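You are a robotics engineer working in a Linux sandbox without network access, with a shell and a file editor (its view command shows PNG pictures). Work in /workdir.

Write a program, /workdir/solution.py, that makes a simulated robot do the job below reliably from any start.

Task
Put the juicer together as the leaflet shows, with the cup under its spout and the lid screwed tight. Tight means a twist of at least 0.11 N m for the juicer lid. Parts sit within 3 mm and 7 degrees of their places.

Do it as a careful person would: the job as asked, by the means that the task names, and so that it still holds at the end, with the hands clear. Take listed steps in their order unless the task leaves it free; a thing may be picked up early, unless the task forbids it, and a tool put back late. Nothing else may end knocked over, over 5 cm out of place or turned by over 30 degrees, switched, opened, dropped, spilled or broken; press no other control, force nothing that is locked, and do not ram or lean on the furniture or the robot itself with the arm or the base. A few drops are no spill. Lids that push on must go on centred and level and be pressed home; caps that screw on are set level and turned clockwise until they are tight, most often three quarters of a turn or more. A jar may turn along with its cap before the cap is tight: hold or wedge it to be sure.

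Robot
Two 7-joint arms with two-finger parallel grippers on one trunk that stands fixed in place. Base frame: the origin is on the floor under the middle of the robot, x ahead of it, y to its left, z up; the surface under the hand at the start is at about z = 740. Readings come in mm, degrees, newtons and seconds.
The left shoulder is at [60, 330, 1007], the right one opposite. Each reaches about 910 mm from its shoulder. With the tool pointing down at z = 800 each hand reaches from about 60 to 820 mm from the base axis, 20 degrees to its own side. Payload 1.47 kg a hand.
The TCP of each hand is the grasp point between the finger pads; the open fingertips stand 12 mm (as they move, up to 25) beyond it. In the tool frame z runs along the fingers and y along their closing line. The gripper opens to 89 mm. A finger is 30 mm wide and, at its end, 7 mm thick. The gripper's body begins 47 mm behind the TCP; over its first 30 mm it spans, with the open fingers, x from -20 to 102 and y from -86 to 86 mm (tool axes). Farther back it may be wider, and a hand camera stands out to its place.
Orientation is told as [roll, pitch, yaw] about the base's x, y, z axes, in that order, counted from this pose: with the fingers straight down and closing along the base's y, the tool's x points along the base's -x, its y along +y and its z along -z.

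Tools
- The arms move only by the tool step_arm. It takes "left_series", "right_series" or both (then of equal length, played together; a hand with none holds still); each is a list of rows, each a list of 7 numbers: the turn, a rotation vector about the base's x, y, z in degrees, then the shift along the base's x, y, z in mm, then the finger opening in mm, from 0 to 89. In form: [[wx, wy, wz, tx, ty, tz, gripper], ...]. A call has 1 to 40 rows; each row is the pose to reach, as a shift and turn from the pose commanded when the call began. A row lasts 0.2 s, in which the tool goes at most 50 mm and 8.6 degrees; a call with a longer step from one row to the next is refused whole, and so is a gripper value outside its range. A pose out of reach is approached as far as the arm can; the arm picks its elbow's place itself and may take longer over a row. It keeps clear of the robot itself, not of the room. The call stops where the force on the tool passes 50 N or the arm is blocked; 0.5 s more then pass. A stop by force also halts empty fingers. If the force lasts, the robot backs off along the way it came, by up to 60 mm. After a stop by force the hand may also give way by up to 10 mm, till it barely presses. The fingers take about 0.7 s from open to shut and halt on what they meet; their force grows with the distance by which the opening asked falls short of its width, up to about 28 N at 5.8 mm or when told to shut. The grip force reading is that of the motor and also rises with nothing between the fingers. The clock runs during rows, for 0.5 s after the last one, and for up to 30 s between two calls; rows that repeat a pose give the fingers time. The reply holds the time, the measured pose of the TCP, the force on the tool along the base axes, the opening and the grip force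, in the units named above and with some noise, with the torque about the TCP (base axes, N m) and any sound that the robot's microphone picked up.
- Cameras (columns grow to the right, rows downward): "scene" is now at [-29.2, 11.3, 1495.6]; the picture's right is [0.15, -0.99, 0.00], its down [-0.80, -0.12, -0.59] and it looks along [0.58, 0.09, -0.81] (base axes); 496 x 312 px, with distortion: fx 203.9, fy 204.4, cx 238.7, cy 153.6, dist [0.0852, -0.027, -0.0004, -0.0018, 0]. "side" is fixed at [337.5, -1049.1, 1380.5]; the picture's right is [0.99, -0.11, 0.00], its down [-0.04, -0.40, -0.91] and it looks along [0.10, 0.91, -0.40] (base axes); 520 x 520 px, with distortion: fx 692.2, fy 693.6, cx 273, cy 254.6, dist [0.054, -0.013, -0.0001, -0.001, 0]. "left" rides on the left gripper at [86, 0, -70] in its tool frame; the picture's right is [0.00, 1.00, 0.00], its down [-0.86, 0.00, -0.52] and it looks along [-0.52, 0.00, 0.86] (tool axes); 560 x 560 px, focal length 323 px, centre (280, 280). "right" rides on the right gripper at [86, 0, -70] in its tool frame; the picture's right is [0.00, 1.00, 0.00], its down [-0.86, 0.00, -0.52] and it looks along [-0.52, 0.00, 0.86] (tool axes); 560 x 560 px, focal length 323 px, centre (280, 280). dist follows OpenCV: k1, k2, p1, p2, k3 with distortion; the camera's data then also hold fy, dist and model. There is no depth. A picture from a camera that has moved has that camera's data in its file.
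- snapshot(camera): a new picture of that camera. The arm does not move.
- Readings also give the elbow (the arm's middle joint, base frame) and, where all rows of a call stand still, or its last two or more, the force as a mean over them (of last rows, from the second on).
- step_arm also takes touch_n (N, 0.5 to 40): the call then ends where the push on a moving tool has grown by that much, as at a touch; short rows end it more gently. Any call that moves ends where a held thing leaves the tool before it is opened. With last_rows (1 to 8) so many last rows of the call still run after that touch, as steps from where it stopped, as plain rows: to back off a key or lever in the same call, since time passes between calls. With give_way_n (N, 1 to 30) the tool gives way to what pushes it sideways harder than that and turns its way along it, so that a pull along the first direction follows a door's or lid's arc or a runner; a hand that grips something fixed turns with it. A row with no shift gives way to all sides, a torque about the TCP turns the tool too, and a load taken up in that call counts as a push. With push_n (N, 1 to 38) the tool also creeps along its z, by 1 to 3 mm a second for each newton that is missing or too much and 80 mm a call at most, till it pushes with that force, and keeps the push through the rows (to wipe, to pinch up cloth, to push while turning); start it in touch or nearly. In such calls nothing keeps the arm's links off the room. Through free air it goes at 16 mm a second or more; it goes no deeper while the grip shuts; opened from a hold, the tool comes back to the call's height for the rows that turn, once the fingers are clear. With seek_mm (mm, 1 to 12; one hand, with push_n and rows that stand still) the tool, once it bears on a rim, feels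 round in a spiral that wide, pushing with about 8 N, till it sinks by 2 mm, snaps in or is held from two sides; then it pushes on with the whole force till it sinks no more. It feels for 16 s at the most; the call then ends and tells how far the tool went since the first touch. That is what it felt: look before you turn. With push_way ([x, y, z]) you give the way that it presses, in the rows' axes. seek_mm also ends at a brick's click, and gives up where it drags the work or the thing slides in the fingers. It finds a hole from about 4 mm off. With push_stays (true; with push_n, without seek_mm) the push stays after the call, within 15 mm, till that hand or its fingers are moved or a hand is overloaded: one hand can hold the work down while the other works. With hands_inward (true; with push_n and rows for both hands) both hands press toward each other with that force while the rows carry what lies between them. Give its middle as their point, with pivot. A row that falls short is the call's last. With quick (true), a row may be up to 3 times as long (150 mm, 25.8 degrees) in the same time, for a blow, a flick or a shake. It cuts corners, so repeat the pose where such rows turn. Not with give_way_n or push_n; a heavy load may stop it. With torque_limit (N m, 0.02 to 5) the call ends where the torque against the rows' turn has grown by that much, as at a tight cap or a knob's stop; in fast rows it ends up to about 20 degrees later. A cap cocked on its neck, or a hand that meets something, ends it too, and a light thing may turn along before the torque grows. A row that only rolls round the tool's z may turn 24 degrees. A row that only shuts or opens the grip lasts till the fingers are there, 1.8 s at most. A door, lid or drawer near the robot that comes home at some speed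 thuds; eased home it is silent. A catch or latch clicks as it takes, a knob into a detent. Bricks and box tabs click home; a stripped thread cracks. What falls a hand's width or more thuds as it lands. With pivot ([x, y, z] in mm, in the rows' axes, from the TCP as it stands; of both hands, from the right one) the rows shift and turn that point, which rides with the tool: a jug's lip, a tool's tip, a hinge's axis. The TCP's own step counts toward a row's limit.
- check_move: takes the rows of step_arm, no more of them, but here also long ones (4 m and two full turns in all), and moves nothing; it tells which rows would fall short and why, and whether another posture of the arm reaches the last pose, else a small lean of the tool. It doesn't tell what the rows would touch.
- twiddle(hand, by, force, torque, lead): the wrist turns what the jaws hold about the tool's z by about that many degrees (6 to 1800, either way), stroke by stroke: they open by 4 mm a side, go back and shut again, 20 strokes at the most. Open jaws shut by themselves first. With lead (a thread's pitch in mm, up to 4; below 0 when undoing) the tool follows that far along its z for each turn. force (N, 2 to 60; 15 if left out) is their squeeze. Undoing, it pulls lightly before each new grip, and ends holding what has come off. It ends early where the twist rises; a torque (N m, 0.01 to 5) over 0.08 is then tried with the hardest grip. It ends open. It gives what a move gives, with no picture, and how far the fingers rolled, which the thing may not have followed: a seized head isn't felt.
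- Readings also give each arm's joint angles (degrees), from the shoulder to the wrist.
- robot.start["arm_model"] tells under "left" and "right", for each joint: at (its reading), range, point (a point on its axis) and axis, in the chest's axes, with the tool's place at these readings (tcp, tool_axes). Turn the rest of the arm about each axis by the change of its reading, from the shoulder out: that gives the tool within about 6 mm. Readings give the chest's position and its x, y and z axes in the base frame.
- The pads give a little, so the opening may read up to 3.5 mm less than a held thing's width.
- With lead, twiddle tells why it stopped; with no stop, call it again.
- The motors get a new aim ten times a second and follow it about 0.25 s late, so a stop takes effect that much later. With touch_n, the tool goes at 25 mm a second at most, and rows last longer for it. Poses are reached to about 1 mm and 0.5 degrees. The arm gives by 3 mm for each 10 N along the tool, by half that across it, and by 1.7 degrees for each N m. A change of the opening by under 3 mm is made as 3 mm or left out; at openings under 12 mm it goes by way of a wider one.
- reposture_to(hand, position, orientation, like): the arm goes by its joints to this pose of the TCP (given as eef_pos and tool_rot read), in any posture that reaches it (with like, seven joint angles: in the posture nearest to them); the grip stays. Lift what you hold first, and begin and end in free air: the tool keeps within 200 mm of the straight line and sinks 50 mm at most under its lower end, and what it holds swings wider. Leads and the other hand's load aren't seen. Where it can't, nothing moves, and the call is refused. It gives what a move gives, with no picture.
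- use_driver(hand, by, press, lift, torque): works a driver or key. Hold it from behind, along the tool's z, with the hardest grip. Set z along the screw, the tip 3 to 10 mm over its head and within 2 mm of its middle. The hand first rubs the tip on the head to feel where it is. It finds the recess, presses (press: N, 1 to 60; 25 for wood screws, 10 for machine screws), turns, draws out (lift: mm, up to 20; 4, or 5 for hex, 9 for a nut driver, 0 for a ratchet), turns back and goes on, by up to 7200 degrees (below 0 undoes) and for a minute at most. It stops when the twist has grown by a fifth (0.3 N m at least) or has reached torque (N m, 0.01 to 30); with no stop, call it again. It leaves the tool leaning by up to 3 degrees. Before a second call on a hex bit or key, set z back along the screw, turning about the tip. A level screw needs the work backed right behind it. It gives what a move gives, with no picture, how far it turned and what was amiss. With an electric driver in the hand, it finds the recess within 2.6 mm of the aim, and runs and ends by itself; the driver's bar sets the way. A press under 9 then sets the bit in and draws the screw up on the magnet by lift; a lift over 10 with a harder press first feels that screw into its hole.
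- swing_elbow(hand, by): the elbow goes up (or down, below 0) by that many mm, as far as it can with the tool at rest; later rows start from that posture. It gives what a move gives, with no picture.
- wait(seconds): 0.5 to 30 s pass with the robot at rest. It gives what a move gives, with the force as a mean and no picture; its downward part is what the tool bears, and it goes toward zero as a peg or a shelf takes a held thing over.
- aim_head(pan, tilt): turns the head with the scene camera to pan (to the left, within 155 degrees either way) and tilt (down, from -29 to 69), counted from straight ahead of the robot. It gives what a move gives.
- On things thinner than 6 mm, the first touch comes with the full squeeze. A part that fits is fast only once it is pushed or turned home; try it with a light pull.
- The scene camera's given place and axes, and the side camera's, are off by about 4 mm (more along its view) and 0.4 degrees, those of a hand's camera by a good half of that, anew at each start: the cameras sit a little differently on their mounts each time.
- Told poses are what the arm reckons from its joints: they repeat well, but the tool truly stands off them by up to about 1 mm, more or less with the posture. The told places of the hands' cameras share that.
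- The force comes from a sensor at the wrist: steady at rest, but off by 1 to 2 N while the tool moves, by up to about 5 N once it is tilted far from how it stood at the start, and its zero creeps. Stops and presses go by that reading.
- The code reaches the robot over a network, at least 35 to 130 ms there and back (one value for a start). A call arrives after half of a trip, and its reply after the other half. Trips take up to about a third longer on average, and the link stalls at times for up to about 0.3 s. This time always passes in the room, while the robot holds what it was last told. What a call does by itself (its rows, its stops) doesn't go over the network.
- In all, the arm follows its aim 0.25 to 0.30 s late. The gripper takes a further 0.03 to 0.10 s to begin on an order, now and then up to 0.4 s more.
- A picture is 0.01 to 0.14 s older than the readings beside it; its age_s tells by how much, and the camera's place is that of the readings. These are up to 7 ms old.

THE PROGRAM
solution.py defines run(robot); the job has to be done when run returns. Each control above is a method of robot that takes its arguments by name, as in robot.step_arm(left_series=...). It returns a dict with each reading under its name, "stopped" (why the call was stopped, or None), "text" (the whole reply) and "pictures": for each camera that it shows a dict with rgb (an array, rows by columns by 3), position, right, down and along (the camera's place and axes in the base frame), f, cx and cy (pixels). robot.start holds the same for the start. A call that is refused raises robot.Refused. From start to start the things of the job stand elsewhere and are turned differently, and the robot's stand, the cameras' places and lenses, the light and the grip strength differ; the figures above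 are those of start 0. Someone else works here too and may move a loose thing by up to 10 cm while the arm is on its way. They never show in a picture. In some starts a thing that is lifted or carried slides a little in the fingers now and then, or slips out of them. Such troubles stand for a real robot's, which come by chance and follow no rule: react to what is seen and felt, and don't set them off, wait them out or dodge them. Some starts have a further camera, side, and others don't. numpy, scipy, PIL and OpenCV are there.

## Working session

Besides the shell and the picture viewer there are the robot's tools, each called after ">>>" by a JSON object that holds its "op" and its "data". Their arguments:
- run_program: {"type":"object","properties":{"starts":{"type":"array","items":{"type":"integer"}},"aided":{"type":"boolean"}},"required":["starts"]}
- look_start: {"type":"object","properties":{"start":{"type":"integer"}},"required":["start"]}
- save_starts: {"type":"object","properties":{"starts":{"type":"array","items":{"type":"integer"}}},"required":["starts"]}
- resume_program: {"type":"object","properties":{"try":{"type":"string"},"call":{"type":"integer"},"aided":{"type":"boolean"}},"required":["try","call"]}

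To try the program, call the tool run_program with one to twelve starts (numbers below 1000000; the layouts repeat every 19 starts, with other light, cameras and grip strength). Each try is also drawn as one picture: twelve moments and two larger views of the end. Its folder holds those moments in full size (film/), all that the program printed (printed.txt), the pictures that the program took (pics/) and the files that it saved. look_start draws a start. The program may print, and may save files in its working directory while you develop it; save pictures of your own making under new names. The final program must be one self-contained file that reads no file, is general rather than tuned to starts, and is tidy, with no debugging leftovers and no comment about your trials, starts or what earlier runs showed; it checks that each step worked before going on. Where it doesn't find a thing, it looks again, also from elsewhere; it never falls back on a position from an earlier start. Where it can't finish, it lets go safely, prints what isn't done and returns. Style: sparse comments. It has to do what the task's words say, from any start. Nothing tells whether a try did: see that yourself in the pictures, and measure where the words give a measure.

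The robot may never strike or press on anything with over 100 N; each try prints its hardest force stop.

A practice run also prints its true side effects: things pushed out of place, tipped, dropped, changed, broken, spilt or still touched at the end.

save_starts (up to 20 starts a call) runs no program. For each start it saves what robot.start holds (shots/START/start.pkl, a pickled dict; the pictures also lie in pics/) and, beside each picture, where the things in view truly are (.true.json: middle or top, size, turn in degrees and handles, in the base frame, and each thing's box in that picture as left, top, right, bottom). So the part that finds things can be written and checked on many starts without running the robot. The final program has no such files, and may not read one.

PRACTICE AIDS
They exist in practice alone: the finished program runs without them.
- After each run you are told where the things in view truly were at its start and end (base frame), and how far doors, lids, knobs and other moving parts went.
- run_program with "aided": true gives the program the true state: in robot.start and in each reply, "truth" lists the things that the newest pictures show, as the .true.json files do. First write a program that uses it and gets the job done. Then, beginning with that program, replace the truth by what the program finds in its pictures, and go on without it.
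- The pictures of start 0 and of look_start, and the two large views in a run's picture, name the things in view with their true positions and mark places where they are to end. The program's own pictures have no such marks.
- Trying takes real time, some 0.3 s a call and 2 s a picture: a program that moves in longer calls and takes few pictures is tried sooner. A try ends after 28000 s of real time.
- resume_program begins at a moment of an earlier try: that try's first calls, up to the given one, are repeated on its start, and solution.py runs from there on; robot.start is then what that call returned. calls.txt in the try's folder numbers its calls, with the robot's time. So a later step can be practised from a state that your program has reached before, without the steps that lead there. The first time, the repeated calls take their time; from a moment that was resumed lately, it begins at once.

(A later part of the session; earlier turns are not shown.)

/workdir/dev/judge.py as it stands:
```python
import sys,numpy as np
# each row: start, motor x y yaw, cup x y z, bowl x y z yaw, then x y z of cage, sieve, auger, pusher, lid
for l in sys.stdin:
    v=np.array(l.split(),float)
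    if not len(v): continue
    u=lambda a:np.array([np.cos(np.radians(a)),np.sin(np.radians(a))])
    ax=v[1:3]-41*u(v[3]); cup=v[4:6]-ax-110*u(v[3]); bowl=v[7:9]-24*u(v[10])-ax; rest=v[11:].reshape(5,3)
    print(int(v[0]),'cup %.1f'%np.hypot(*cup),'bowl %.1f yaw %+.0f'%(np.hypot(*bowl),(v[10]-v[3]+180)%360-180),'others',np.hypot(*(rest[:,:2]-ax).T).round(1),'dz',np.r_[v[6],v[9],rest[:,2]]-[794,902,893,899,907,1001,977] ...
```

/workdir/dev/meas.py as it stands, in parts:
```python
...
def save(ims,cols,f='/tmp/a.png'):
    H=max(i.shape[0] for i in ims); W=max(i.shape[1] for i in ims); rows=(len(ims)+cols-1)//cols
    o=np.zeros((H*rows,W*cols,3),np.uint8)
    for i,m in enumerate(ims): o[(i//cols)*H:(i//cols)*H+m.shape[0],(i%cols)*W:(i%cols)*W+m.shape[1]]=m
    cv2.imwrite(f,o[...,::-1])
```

View /tmp/ends.png

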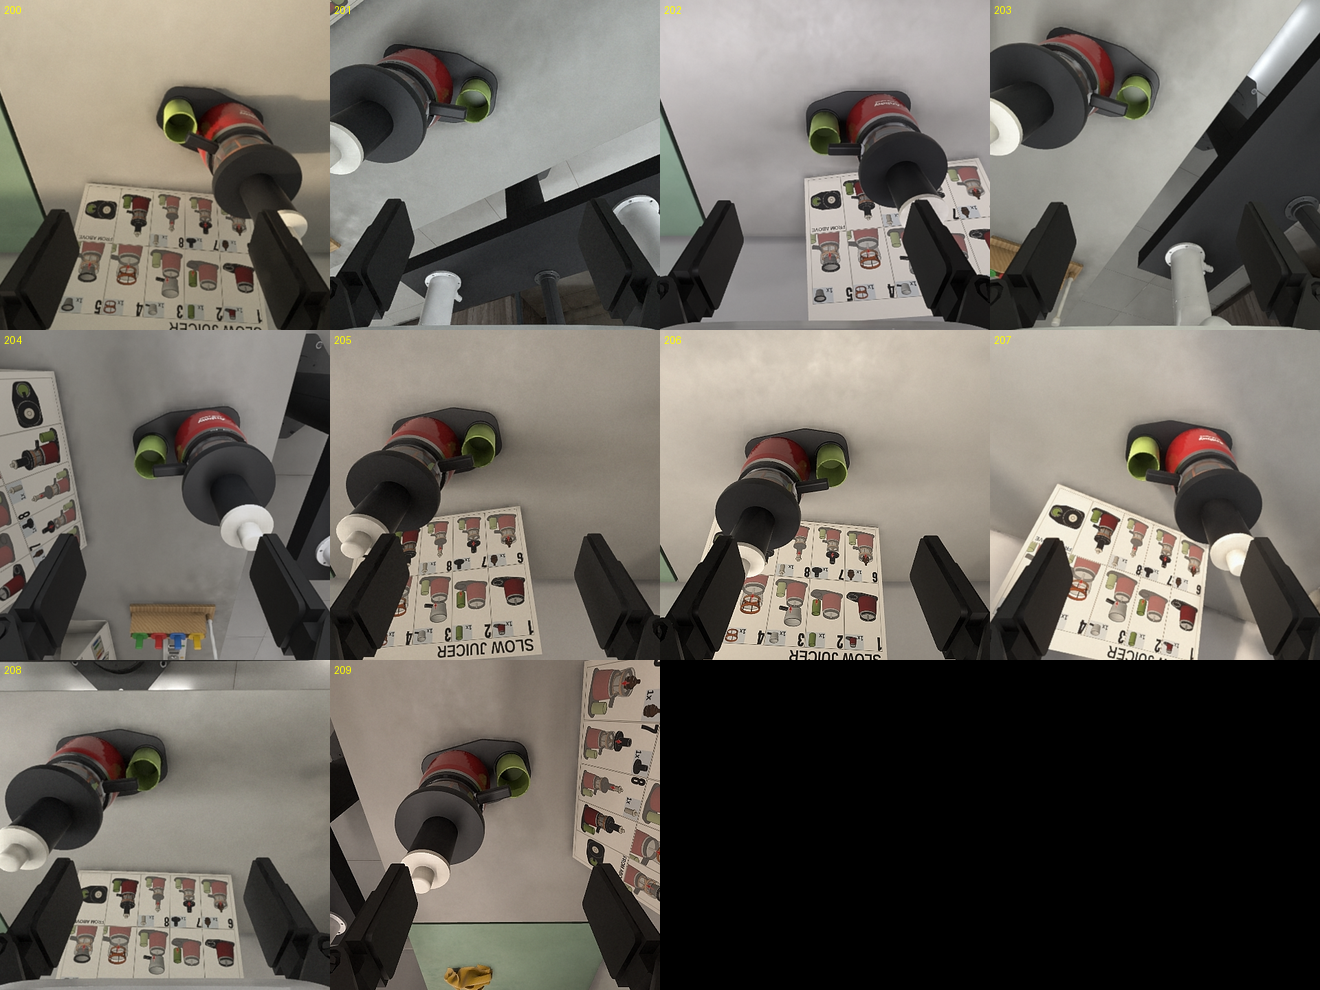

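>>> {"op": "run_program", "data": {"starts": [210,211,212,213,214,215,216,217,218]}}

```text
start 210: the program ran to its end; ended at 789 s after 376 calls; force stops 0; side effects: none; picture: runs/032_start210/film.png
truly, at the start (base frame, mm): juicer motor middle [566.0, 142.0, 816.0], turned -8.0 degrees; juice cup middle [786.0, -247.0, 782.0], turned 17.0 degrees; juicer bowl middle [609.0, 395.0, 782.0], turned -88.0 degrees; wiper cage middle [461.0, 365.0, 768.0], turned 162.0 degrees; juicer sieve middle [639.0, -141.0, 774.0], turned -96.0 degrees; juicer auger middle [390.0, 148.0, 778.0], turned -159.0 degrees; food pusher middle [495.0, -260.0, 786.0], turned -57.0 degrees; juicer lid middle [379.0, -105.0, 783.0], turned 61.0 degrees
truly, at the end (base frame, mm): juicer motor middle [565.0, 142.0, 816.0], turned -9.0 degrees; juice cup middle [634.0, 131.0, 794.0], turned 28.0 degrees; juicer bowl middle [548.0, 144.0, 902.0], turned -11.0 degrees; wiper cage middle [525.0, 149.0, 893.0], turned 131.0 degrees; juicer sieve middle [525.0, 149.0, 899.0], turned -58.0 degrees; juicer auger middle [525.0, 149.0, 907.0], turned -155.0 degrees; food pusher middle [525.0, 148.0, 1001.0], turned 144.0 degrees; juicer lid middle [525.0, 149.0, 977.0], turned -180.0 degrees; carrying handle middle [395.0, 685.0, 830.0], turned -90.0 degrees; lolly stick middle [445.0, 685.0, 809.0], turned -90.0 degrees; lolly stick middle [505.0, 685.0, 809.0], turned -90.0 degrees; lolly stick middle [565.0, 685.0, 809.0], turned -90.0 degrees
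Setback: the pusher slipped out of the fingers.
Setback: the pusher slipped out of the fingers.
Setback: the pusher does not show in the fingers.
Setback: the pusher is not where it was.
The juicer is assembled and its lid is tight.

start 211: the program ran to its end; ended at 390 s after 219 calls; force stops 0; side effects: none; picture: runs/032_start211/film.png
truly, at the start (base frame, mm): juicer motor middle [390.0, 82.0, 816.0], turned -48.0 degrees; juice cup middle [630.0, -156.0, 782.0], turned -140.0 degrees; juicer bowl middle [482.0, 289.0, 782.0], turned -7.0 degrees; wiper cage middle [309.0, 322.0, 768.0], turned 63.0 degrees; juicer sieve middle [453.0, -123.0, 774.0], turned -88.0 degrees; juicer auger middle [340.0, 440.0, 778.0], turned -86.0 degrees; food pusher middle [387.0, -249.0, 786.0], turned -158.0 degrees; juicer lid middle [308.0, -130.0, 783.0], turned 172.0 degrees; juicer leaflet middle [731.0, 167.0, 873.0], turned -95.0 degrees
truly, at the end (base frame, mm): juicer motor middle [390.0, 82.0, 816.0], turned -48.0 degrees; juice cup middle [436.0, 30.0, 794.0], turned -158.0 degrees; juicer bowl middle [379.0, 94.0, 902.0], turned -49.0 degrees; wiper cage middle [364.0, 113.0, 893.0], turned 32.0 degrees; juicer sieve middle [363.0, 113.0, 899.0], turned -79.0 degrees; juicer auger middle [363.0, 113.0, 907.0], turned -148.0 degrees; food pusher middle [362.0, 112.0, 1001.0], turned -125.0 degrees; juicer lid middle [363.0, 113.0, 977.0], turned -78.0 degrees; carrying handle middle [295.0, 685.0, 830.0], turned -90.0 degrees; lolly stick middle [345.0, 685.0, 809.0], turned -90.0 degrees; lolly stick middle [405.0, 685.0, 809.0], turned -90.0 degrees; lolly stick middle [465.0, 685.0, 809.0], turned -90.0 degrees;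 lolly stick middle [525.0, 685.0, 809.0], turned -90.0 degrees; stick holder middle [420.0, 685.0, 780.0], turned -90.0 degrees; napkin middle [417.0, -691.0, 757.0], its own corners [[443.0, -604.0, 741.0], [443.0, -728.0, 756.0], [451.0, -843.0, 741.0], [324.0, -628.0, 741.0]], 35% lying open
The juicer is assembled and its lid is tight.

start 212: the program ran to its end; ended at 472 s after 256 calls; force stops 0; side effects: none; picture: runs/032_start212/film.png
truly, at the start (base frame, mm): juicer motor middle [534.0, 56.0, 816.0], turned 2.0 degrees; juice cup middle [596.0, -308.0, 782.0], turned 89.0 degrees; juicer bowl middle [544.0, 294.0, 782.0], turned -62.0 degrees; wiper cage middle [326.0, 134.0, 768.0], turned -143.0 degrees; juicer sieve middle [658.0, -157.0, 774.0], turned -72.0 degrees; juicer auger middle [396.0, 384.0, 778.0], turned -170.0 degrees; food pusher middle [443.0, -322.0, 786.0], turned -90.0 degrees; juicer lid middle [425.0, -117.0, 783.0], turned -77.0 degrees
truly, at the end (base frame, mm): juicer motor middle [534.0, 56.0, 816.0], turned 1.0 degrees; juice cup middle [603.0, 58.0, 794.0], turned -24.0 degrees; juicer bowl middle [517.0, 56.0, 902.0], turned 1.0 degrees; wiper cage middle [494.0, 56.0, 893.0], turned -142.0 degrees; juicer sieve middle [493.0, 56.0, 899.0], turned -49.0 degrees; juicer auger middle [493.0, 56.0, 907.0], turned 147.0 degrees; food pusher middle [493.0, 57.0, 1001.0], turned -54.0 degrees; juicer lid middle [493.0, 56.0, 977.0], turned 34.0 degrees; carrying handle middle [345.0, 635.0, 830.0], turned -90.0 degrees; lolly stick middle [395.0, 635.0, 809.0], turned -90.0 degrees; lolly stick middle [455.0, 635.0, 809.0], turned -90.0 degrees; lolly stick middle [515.0, 635.0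, 809.0], turned -90.0 degrees; stick holder middle [470.0, 635.0, 780.0], turned -90.0 degrees; lolly stick middle [575.0, 635.0, 809.0], turned -90.0 degrees
Setback: the sieve is not where it was.
The juicer is assembled and its lid is tight.

start 213: the program ran to its end; ended at 574 s after 266 calls; force stops 0; side effects: none; picture: runs/032_start213/film.png
truly, at the start (base frame, mm): juicer motor middle [608.0, -19.0, 816.0], turned 5.0 degrees; juice cup middle [587.0, -389.0, 782.0], turned -86.0 degrees; juicer bowl middle [561.0, 191.0, 782.0], turned -125.0 degrees; wiper cage middle [416.0, -22.0, 768.0], turned -104.0 degrees; juicer sieve middle [676.0, -204.0, 774.0], turned 89.0 degrees; juicer auger middle [401.0, 357.0, 778.0], turned -59.0 degrees; food pusher middle [410.0, -339.0, 786.0], turned 101.0 degrees; juicer lid middle [462.0, -218.0, 783.0], turned -74.0 degrees
truly, at the end (base frame, mm): juicer motor middle [608.0, -19.0, 816.0], turned 5.0 degrees; juice cup middle [676.0, -13.0, 794.0], turned -115.0 degrees; juicer bowl middle [591.0, -20.0, 902.0], turned 4.0 degrees; wiper cage middle [568.0, -22.0, 893.0], turned -99.0 degrees; juicer sieve middle [568.0, -22.0, 899.0], turned 105.0 degrees; juicer auger middle [568.0, -22.0, 907.0], turned -94.0 degrees; food pusher middle [568.0, -21.0, 1001.0], turned 125.0 degrees; juicer lid middle [568.0, -22.0, 977.0], turned 27.0 degrees; carrying handle middle [395.0, 585.0, 830.0], turned -90.0 degrees; lolly stick middle [445.0, 585.0, 809.0], turned -90.0 degrees; lolly stick middle [505.0, 585.0, 809.0], turned -90.0 degrees; lolly stick middle [565.0, 585.0, 809.0], turned -90.0 degrees; stick holder middle [520.0, 585.0, 780.0], turned -90.0 degrees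; lolly stick middle [625.0, 585.0, 809.0], turned -90.0 degrees
Setback: the bowl slipped out of the fingers.
Setback: the lid slipped out of the fingers.
The juicer is assembled and its lid is tight.

start 214: the program ran to its end; ended at 502 s after 256 calls; force stops 0; side effects: none; picture: runs/032_start214/film.png
truly, at the start (base frame, mm): juicer motor middle [559.0, 85.0, 816.0], turned 15.0 degrees; juice cup middle [679.0, -282.0, 782.0], turned -46.0 degrees; juicer bowl middle [701.0, 373.0, 782.0], turned 0.0 degrees; wiper cage middle [427.0, 283.0, 768.0], turned 99.0 degrees; juicer sieve middle [671.0, -151.0, 774.0], turned -103.0 degrees; juicer auger middle [481.0, 519.0, 778.0], turned 71.0 degrees; food pusher middle [513.0, -305.0, 786.0], turned 175.0 degrees; juicer lid middle [505.0, -155.0, 783.0], turned -59.0 degrees
truly, at the end (base frame, mm): juicer motor middle [473.0, 64.0, 816.0], turned 15.0 degrees; juice cup middle [539.0, 81.0, 794.0], turned -139.0 degrees; juicer bowl middle [456.0, 61.0, 902.0], turned 15.0 degrees; wiper cage middle [433.0, 54.0, 893.0], turned 64.0 degrees; juicer sieve middle [433.0, 55.0, 899.0], turned -78.0 degrees; juicer auger middle [433.0, 55.0, 907.0], turned 16.0 degrees; food pusher middle [433.0, 55.0, 1001.0], turned -141.0 degrees; juicer lid middle [433.0, 55.0, 977.0], turned 45.0 degrees; carrying handle middle [445.0, 685.0, 830.0], turned -90.0 degrees; lolly stick middle [495.0, 685.0, 809.0], turned -90.0 degrees; lolly stick middle [555.0, 685.0, 809.0], turned -90.0 degrees
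The juicer is assembled and its lid is tight.

start 215: the program ran to its end; ended at 444 s after 239 calls; force stops 0; side effects: none; picture: runs/032_start215/film.png
truly, at the start (base frame, mm): juicer motor middle [504.0, 57.0, 816.0], turned 27.0 degrees; juice cup middle [763.0, -318.0, 782.0], turned 131.0 degrees; juicer bowl middle [566.0, 349.0, 782.0], turned -92.0 degrees; wiper cage middle [408.0, 265.0, 768.0], turned -2.0 degrees; juicer sieve middle [629.0, -171.0, 774.0], turned -72.0 degrees; juicer auger middle [374.0, 389.0, 778.0], turned 46.0 degrees; food pusher middle [495.0, -318.0, 786.0], turned 97.0 degrees; juicer lid middle [422.0, -154.0, 783.0], turned 173.0 degrees
truly, at the end (base frame, mm): juicer motor middle [504.0, 57.0, 816.0], turned 27.0 degrees; juice cup middle [566.0, 89.0, 794.0], turned 98.0 degrees; juicer bowl middle [488.0, 49.0, 902.0], turned 26.0 degrees; wiper cage middle [466.0, 38.0, 893.0], turned -38.0 degrees; juicer sieve middle [466.0, 38.0, 899.0], turned -47.0 degrees; juicer auger middle [467.0, 38.0, 907.0], turned 11.0 degrees; food pusher middle [466.0, 39.0, 1001.0], turned 144.0 degrees; juicer lid middle [466.0, 38.0, 977.0], turned -83.0 degrees; carrying handle middle [395.0, 635.0, 830.0], turned -90.0 degrees; lolly stick middle [445.0, 635.0, 809.0], turned -90.0 degrees; lolly stick middle [505.0, 635.0, 809.0], turned -90.0 degrees; lolly stick middle [565.0, 635.0, 809.0], turned -90.0 degrees; stick holder middle [520.0, 635.0, 780.0], turned -90.0 degrees
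Setback: the cup is not where it was.
The juicer is assembled and its lid is tight.

start 216: the program ran to its end; ended at 368 s after 203 calls; force stops 0; side effects: none; picture: runs/032_start216/film.png
truly, at the start (base frame, mm): juicer motor middle [459.0, 25.0, 816.0], turned 177.0 degrees; juice cup middle [674.0, -296.0, 782.0], turned 179.0 degrees; juicer bowl middle [441.0, 237.0, 782.0], turned -108.0 degrees; wiper cage middle [415.0, 478.0, 768.0], turned -152.0 degrees; juicer sieve middle [509.0, -184.0, 774.0], turned -136.0 degrees; juicer auger middle [233.0, 90.0, 778.0], turned -80.0 degrees; food pusher middle [360.0, -130.0, 786.0], turned -141.0 degrees; juicer lid middle [312.0, -255.0, 783.0], turned -174.0 degrees
truly, at the end (base frame, mm): juicer motor middle [459.0, 25.0, 816.0], turned 177.0 degrees; juice cup middle [390.0, 29.0, 794.0], turned 115.0 degrees; juicer bowl middle [475.0, 24.0, 902.0], turned 175.0 degrees; wiper cage middle [498.0, 22.0, 893.0], turned 152.0 degrees; juicer sieve middle [499.0, 21.0, 899.0], turned -121.0 degrees; juicer auger middle [499.0, 22.0, 907.0], turned -65.0 degrees; food pusher middle [500.0, 21.0, 1001.0], turned -114.0 degrees; juicer lid middle [499.0, 22.0, 977.0], turned -50.0 degrees; carrying handle middle [295.0, 635.0, 830.0], turned -90.0 degrees; lolly stick middle [345.0, 635.0, 809.0], turned -90.0 degrees; lolly stick middle [405.0, 635.0, 809.0], turned -90.0 degrees; lolly stick middle [465.0, 635.0, 809.0], turned -90.0 degrees; lolly stick middle [525.0, 635.0, 809.0], turned -90.0 degrees; stick holder middle [420.0, 635.0, 780.0], turned -90.0 degrees
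The juicer is assembled and its lid is tight.

start 217: the program ran to its end; ended at 340 s after 204 calls; force stops 0; side effects: none; picture: runs/032_start217/film.png
truly, at the start (base frame, mm): juicer motor middle [466.0, 78.0, 816.0], turned 87.0 degrees; juice cup middle [632.0, 123.0, 782.0], turned -96.0 degrees; juicer bowl middle [591.0, 446.0, 782.0], turned 14.0 degrees; wiper cage middle [674.0, 246.0, 768.0], turned -97.0 degrees; juicer sieve middle [683.0, -116.0, 774.0], turned 78.0 degrees; juicer auger middle [419.0, 335.0, 778.0], turned 42.0 degrees; food pusher middle [521.0, -196.0, 786.0], turned 3.0 degrees; juicer lid middle [378.0, -216.0, 783.0], turned 142.0 degrees
truly, at the end (base frame, mm): juicer motor middle [466.0, 78.0, 816.0], turned 87.0 degrees; juice cup middle [471.0, 148.0, 794.0], turned -99.0 degrees; juicer bowl middle [466.0, 62.0, 902.0], turned 86.0 degrees; wiper cage middle [465.0, 38.0, 893.0], turned -123.0 degrees; juicer sieve middle [465.0, 38.0, 899.0], turned 92.0 degrees; juicer auger middle [464.0, 38.0, 907.0], turned -4.0 degrees; food pusher middle [464.0, 38.0, 1001.0], turned 29.0 degrees; juicer lid middle [465.0, 38.0, 977.0], turned -103.0 degrees; carrying handle middle [395.0, 685.0, 830.0], turned -90.0 degrees; lolly stick middle [445.0, 685.0, 809.0], turned -90.0 degrees; lolly stick middle [505.0, 685.0, 809.0], turned -90.0 degrees; lolly stick middle [565.0, 685.0, 809.0], turned -90.0 degrees
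The juicer is assembled and its lid is tight.

start 218: the program ran to its end; ended at 392 s after 214 calls; force stops 0; side effects: none; picture: runs/032_start218/film.png
truly, at the start (base frame, mm): juicer motor middle [477.0, -91.0, 816.0], turned -4.0 degrees; juice cup middle [533.0, -436.0, 782.0], turned 11.0 degrees; juicer bowl middle [524.0, 221.0, 782.0], turned 46.0 degrees; wiper cage middle [289.0, 12.0, 768.0], turned -95.0 degrees; juicer sieve middle [562.0, -312.0, 774.0], turned 107.0 degrees; juicer auger middle [302.0, 328.0, 778.0], turned -5.0 degrees; food pusher middle [304.0, -418.0, 786.0], turned 129.0 degrees; juicer lid middle [340.0, -290.0, 783.0], turned 85.0 degrees
truly, at the end (base frame, mm): juicer motor middle [477.0, -91.0, 816.0], turned -4.0 degrees; juice cup middle [547.0, -96.0, 794.0], turned -23.0 degrees; juicer bowl middle [460.0, -91.0, 902.0], turned -5.0 degrees; wiper cage middle [436.0, -89.0, 893.0], turned -87.0 degrees; juicer sieve middle [436.0, -89.0, 899.0], turned 144.0 degrees; juicer auger middle [436.0, -89.0, 907.0], turned -58.0 degrees; food pusher middle [435.0, -88.0, 1001.0], turned -175.0 degrees; juicer lid middle [436.0, -89.0, 977.0], turned -157.0 degrees; carrying handle middle [295.0, 535.0, 830.0], turned -90.0 degrees; lolly stick middle [345.0, 535.0, 809.0], turned -90.0 degrees; lolly stick middle [405.0, 535.0, 809.0], turned -90.0 degrees; lolly stick middle [465.0, 535.0, 809.0], turned -90.0 degrees; lolly stick middle [525.0, 535.0, 809.0], turned -90.0 degrees; stick holder middle [420.0, 535.0, 780.0], turned -90.0 degrees
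The juicer is assembled and its lid is tight.
```

```bash
cd /workdir && python dev/judge.py <<'E'
210 565 142 -9 634 131 794 548 144 902 -11 525 149 893 525 149 899 525 149 907 525 148 1001 525 149 977
211 390 82 -48 436 30 794 379 94 902 -49 364 113 893 363 113 899 363 113 907 362 112 1001 363 113 977
212 534 56 1 603 58 794 517 56 902 1 494 56 893 493 56 899 493 56 907 493 57 1001 493 56 977
213 608 -19 5 676 -13 794 591 -20 902 4 568 -22 893 568 -22 899 568 -22 907 568 -21 1001 568 -22 977
214 473 64 15 539 81 794 456 61 902 15 433 54 893 433 55 899 433 55 907 433 55 1001 433 55 977
215 504 57 27 566 89 794 488 49 902 26 466 38 893 466 38 899 467 38 907 466 39 1001 466 38 977
216 459 25 177 390 29 794 475 24 902 175 498 22 893 499 21 899 499 22 907 500 21 1001 499 22 977
217 466 78 87 471 148 794 466 62 902 86 465 38 893 465 38 899 464 38 907 464 38 1001 465 38 977
218 477 -91 -4 547 -96 794 460 -91 902 -5 436 -89 893 436 -89 899 436 -89 907 435 -88 1001 436 -89 977
E
python - <<'P'
import glob
from PIL import Image,ImageDraw
fs=sorted(glob.glob('/workdir/runs/032_start210/pics/*.png')); print(len(fs),[f.split('/')[-1] for f in fs[-30:]])
fs=fs[-28:]; W=220; n=7
m=Image.new('RGB',(W*n,W*4))
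for i,f in enumerate(fs):
    im=Image.open(f).convert('RGB').resize((W,W),Image.LANCZOS); ImageDraw.Draw(im).text((4,4),f.split('/')[-1],fill=(255,255,0)); m.paste(im,(i%n*W,i//n*W))
m.save('/tmp/a.png')
P
```

```text
210 cup 0.9 bowl 0.2 yaw -2 others [0.8 0.8 0.8 0.6 0.8] dz [0. 0. 0. 0. 0. 0. 0.]
211 cup 0.7 bowl 0.8 yaw -1 others [1.5 0.7 0.7 0.7 0.7] dz [0. 0. 0. 0. 0. 0. 0.]
212 cup 0.8 bowl 0.3 yaw +0 others [1.2 0.7 0.7 1.7 0.7] dz [0. 0. 0. 0. 0. 0. 0.]
213 cup 0.7 bowl 0.9 yaw -1 others [1.  1.  1.  1.8 1. ] dz [0. 0. 0. 0. 0. 0. 0.]
214 cup 1.1 bowl 1.5 yaw +0 others [0.7 1.7 1.7 1.7 1.7] dz [0. 0. 0. 0. 0. 0. 0.]
215 cup 0.9 bowl 1.0 yaw -1 others [1.5 1.5 0.6 1.6 1.5] dz [0. 0. 0. 0. 0. 0. 0.]
216 cup 0.4 bowl 1.4 yaw -2 others [2.1 2.1 1.3 1.9 1.3] dz [0. 0. 0. 0. 0. 0. 0.]
217 cup 1.8 bowl 1.1 yaw -1 others [1.5 1.5 1.  1.  1.5] dz [0. 0. 0. 0. 0. 0. 0.]
218 cup 1.2 bowl 0.8 yaw -1 others [0.9 0.9 0.9 1.1 0.9] dz [0. 0. 0. 0. 0. 0. 0.]
74 ['254_left.png', '258_left.png', '269_left.png', '273_left.png', '276_left.png', '282_left.png', '290_left.png', '297_right.png', '301_right.png', '307_right.png', '310_right.png', '316_right.png', '325_right.png', '328_right.png', '332_right.png', '338_right.png', '341_right.png', '347_right.png', '351_right.png', '354_right.png', '370_left.png', '376_left.png', '380_left.png', '387_right.png', '396_left.png', '399_left.png', '405_left.png', '409_left.png', '417_left.png', '422_left.png']
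```

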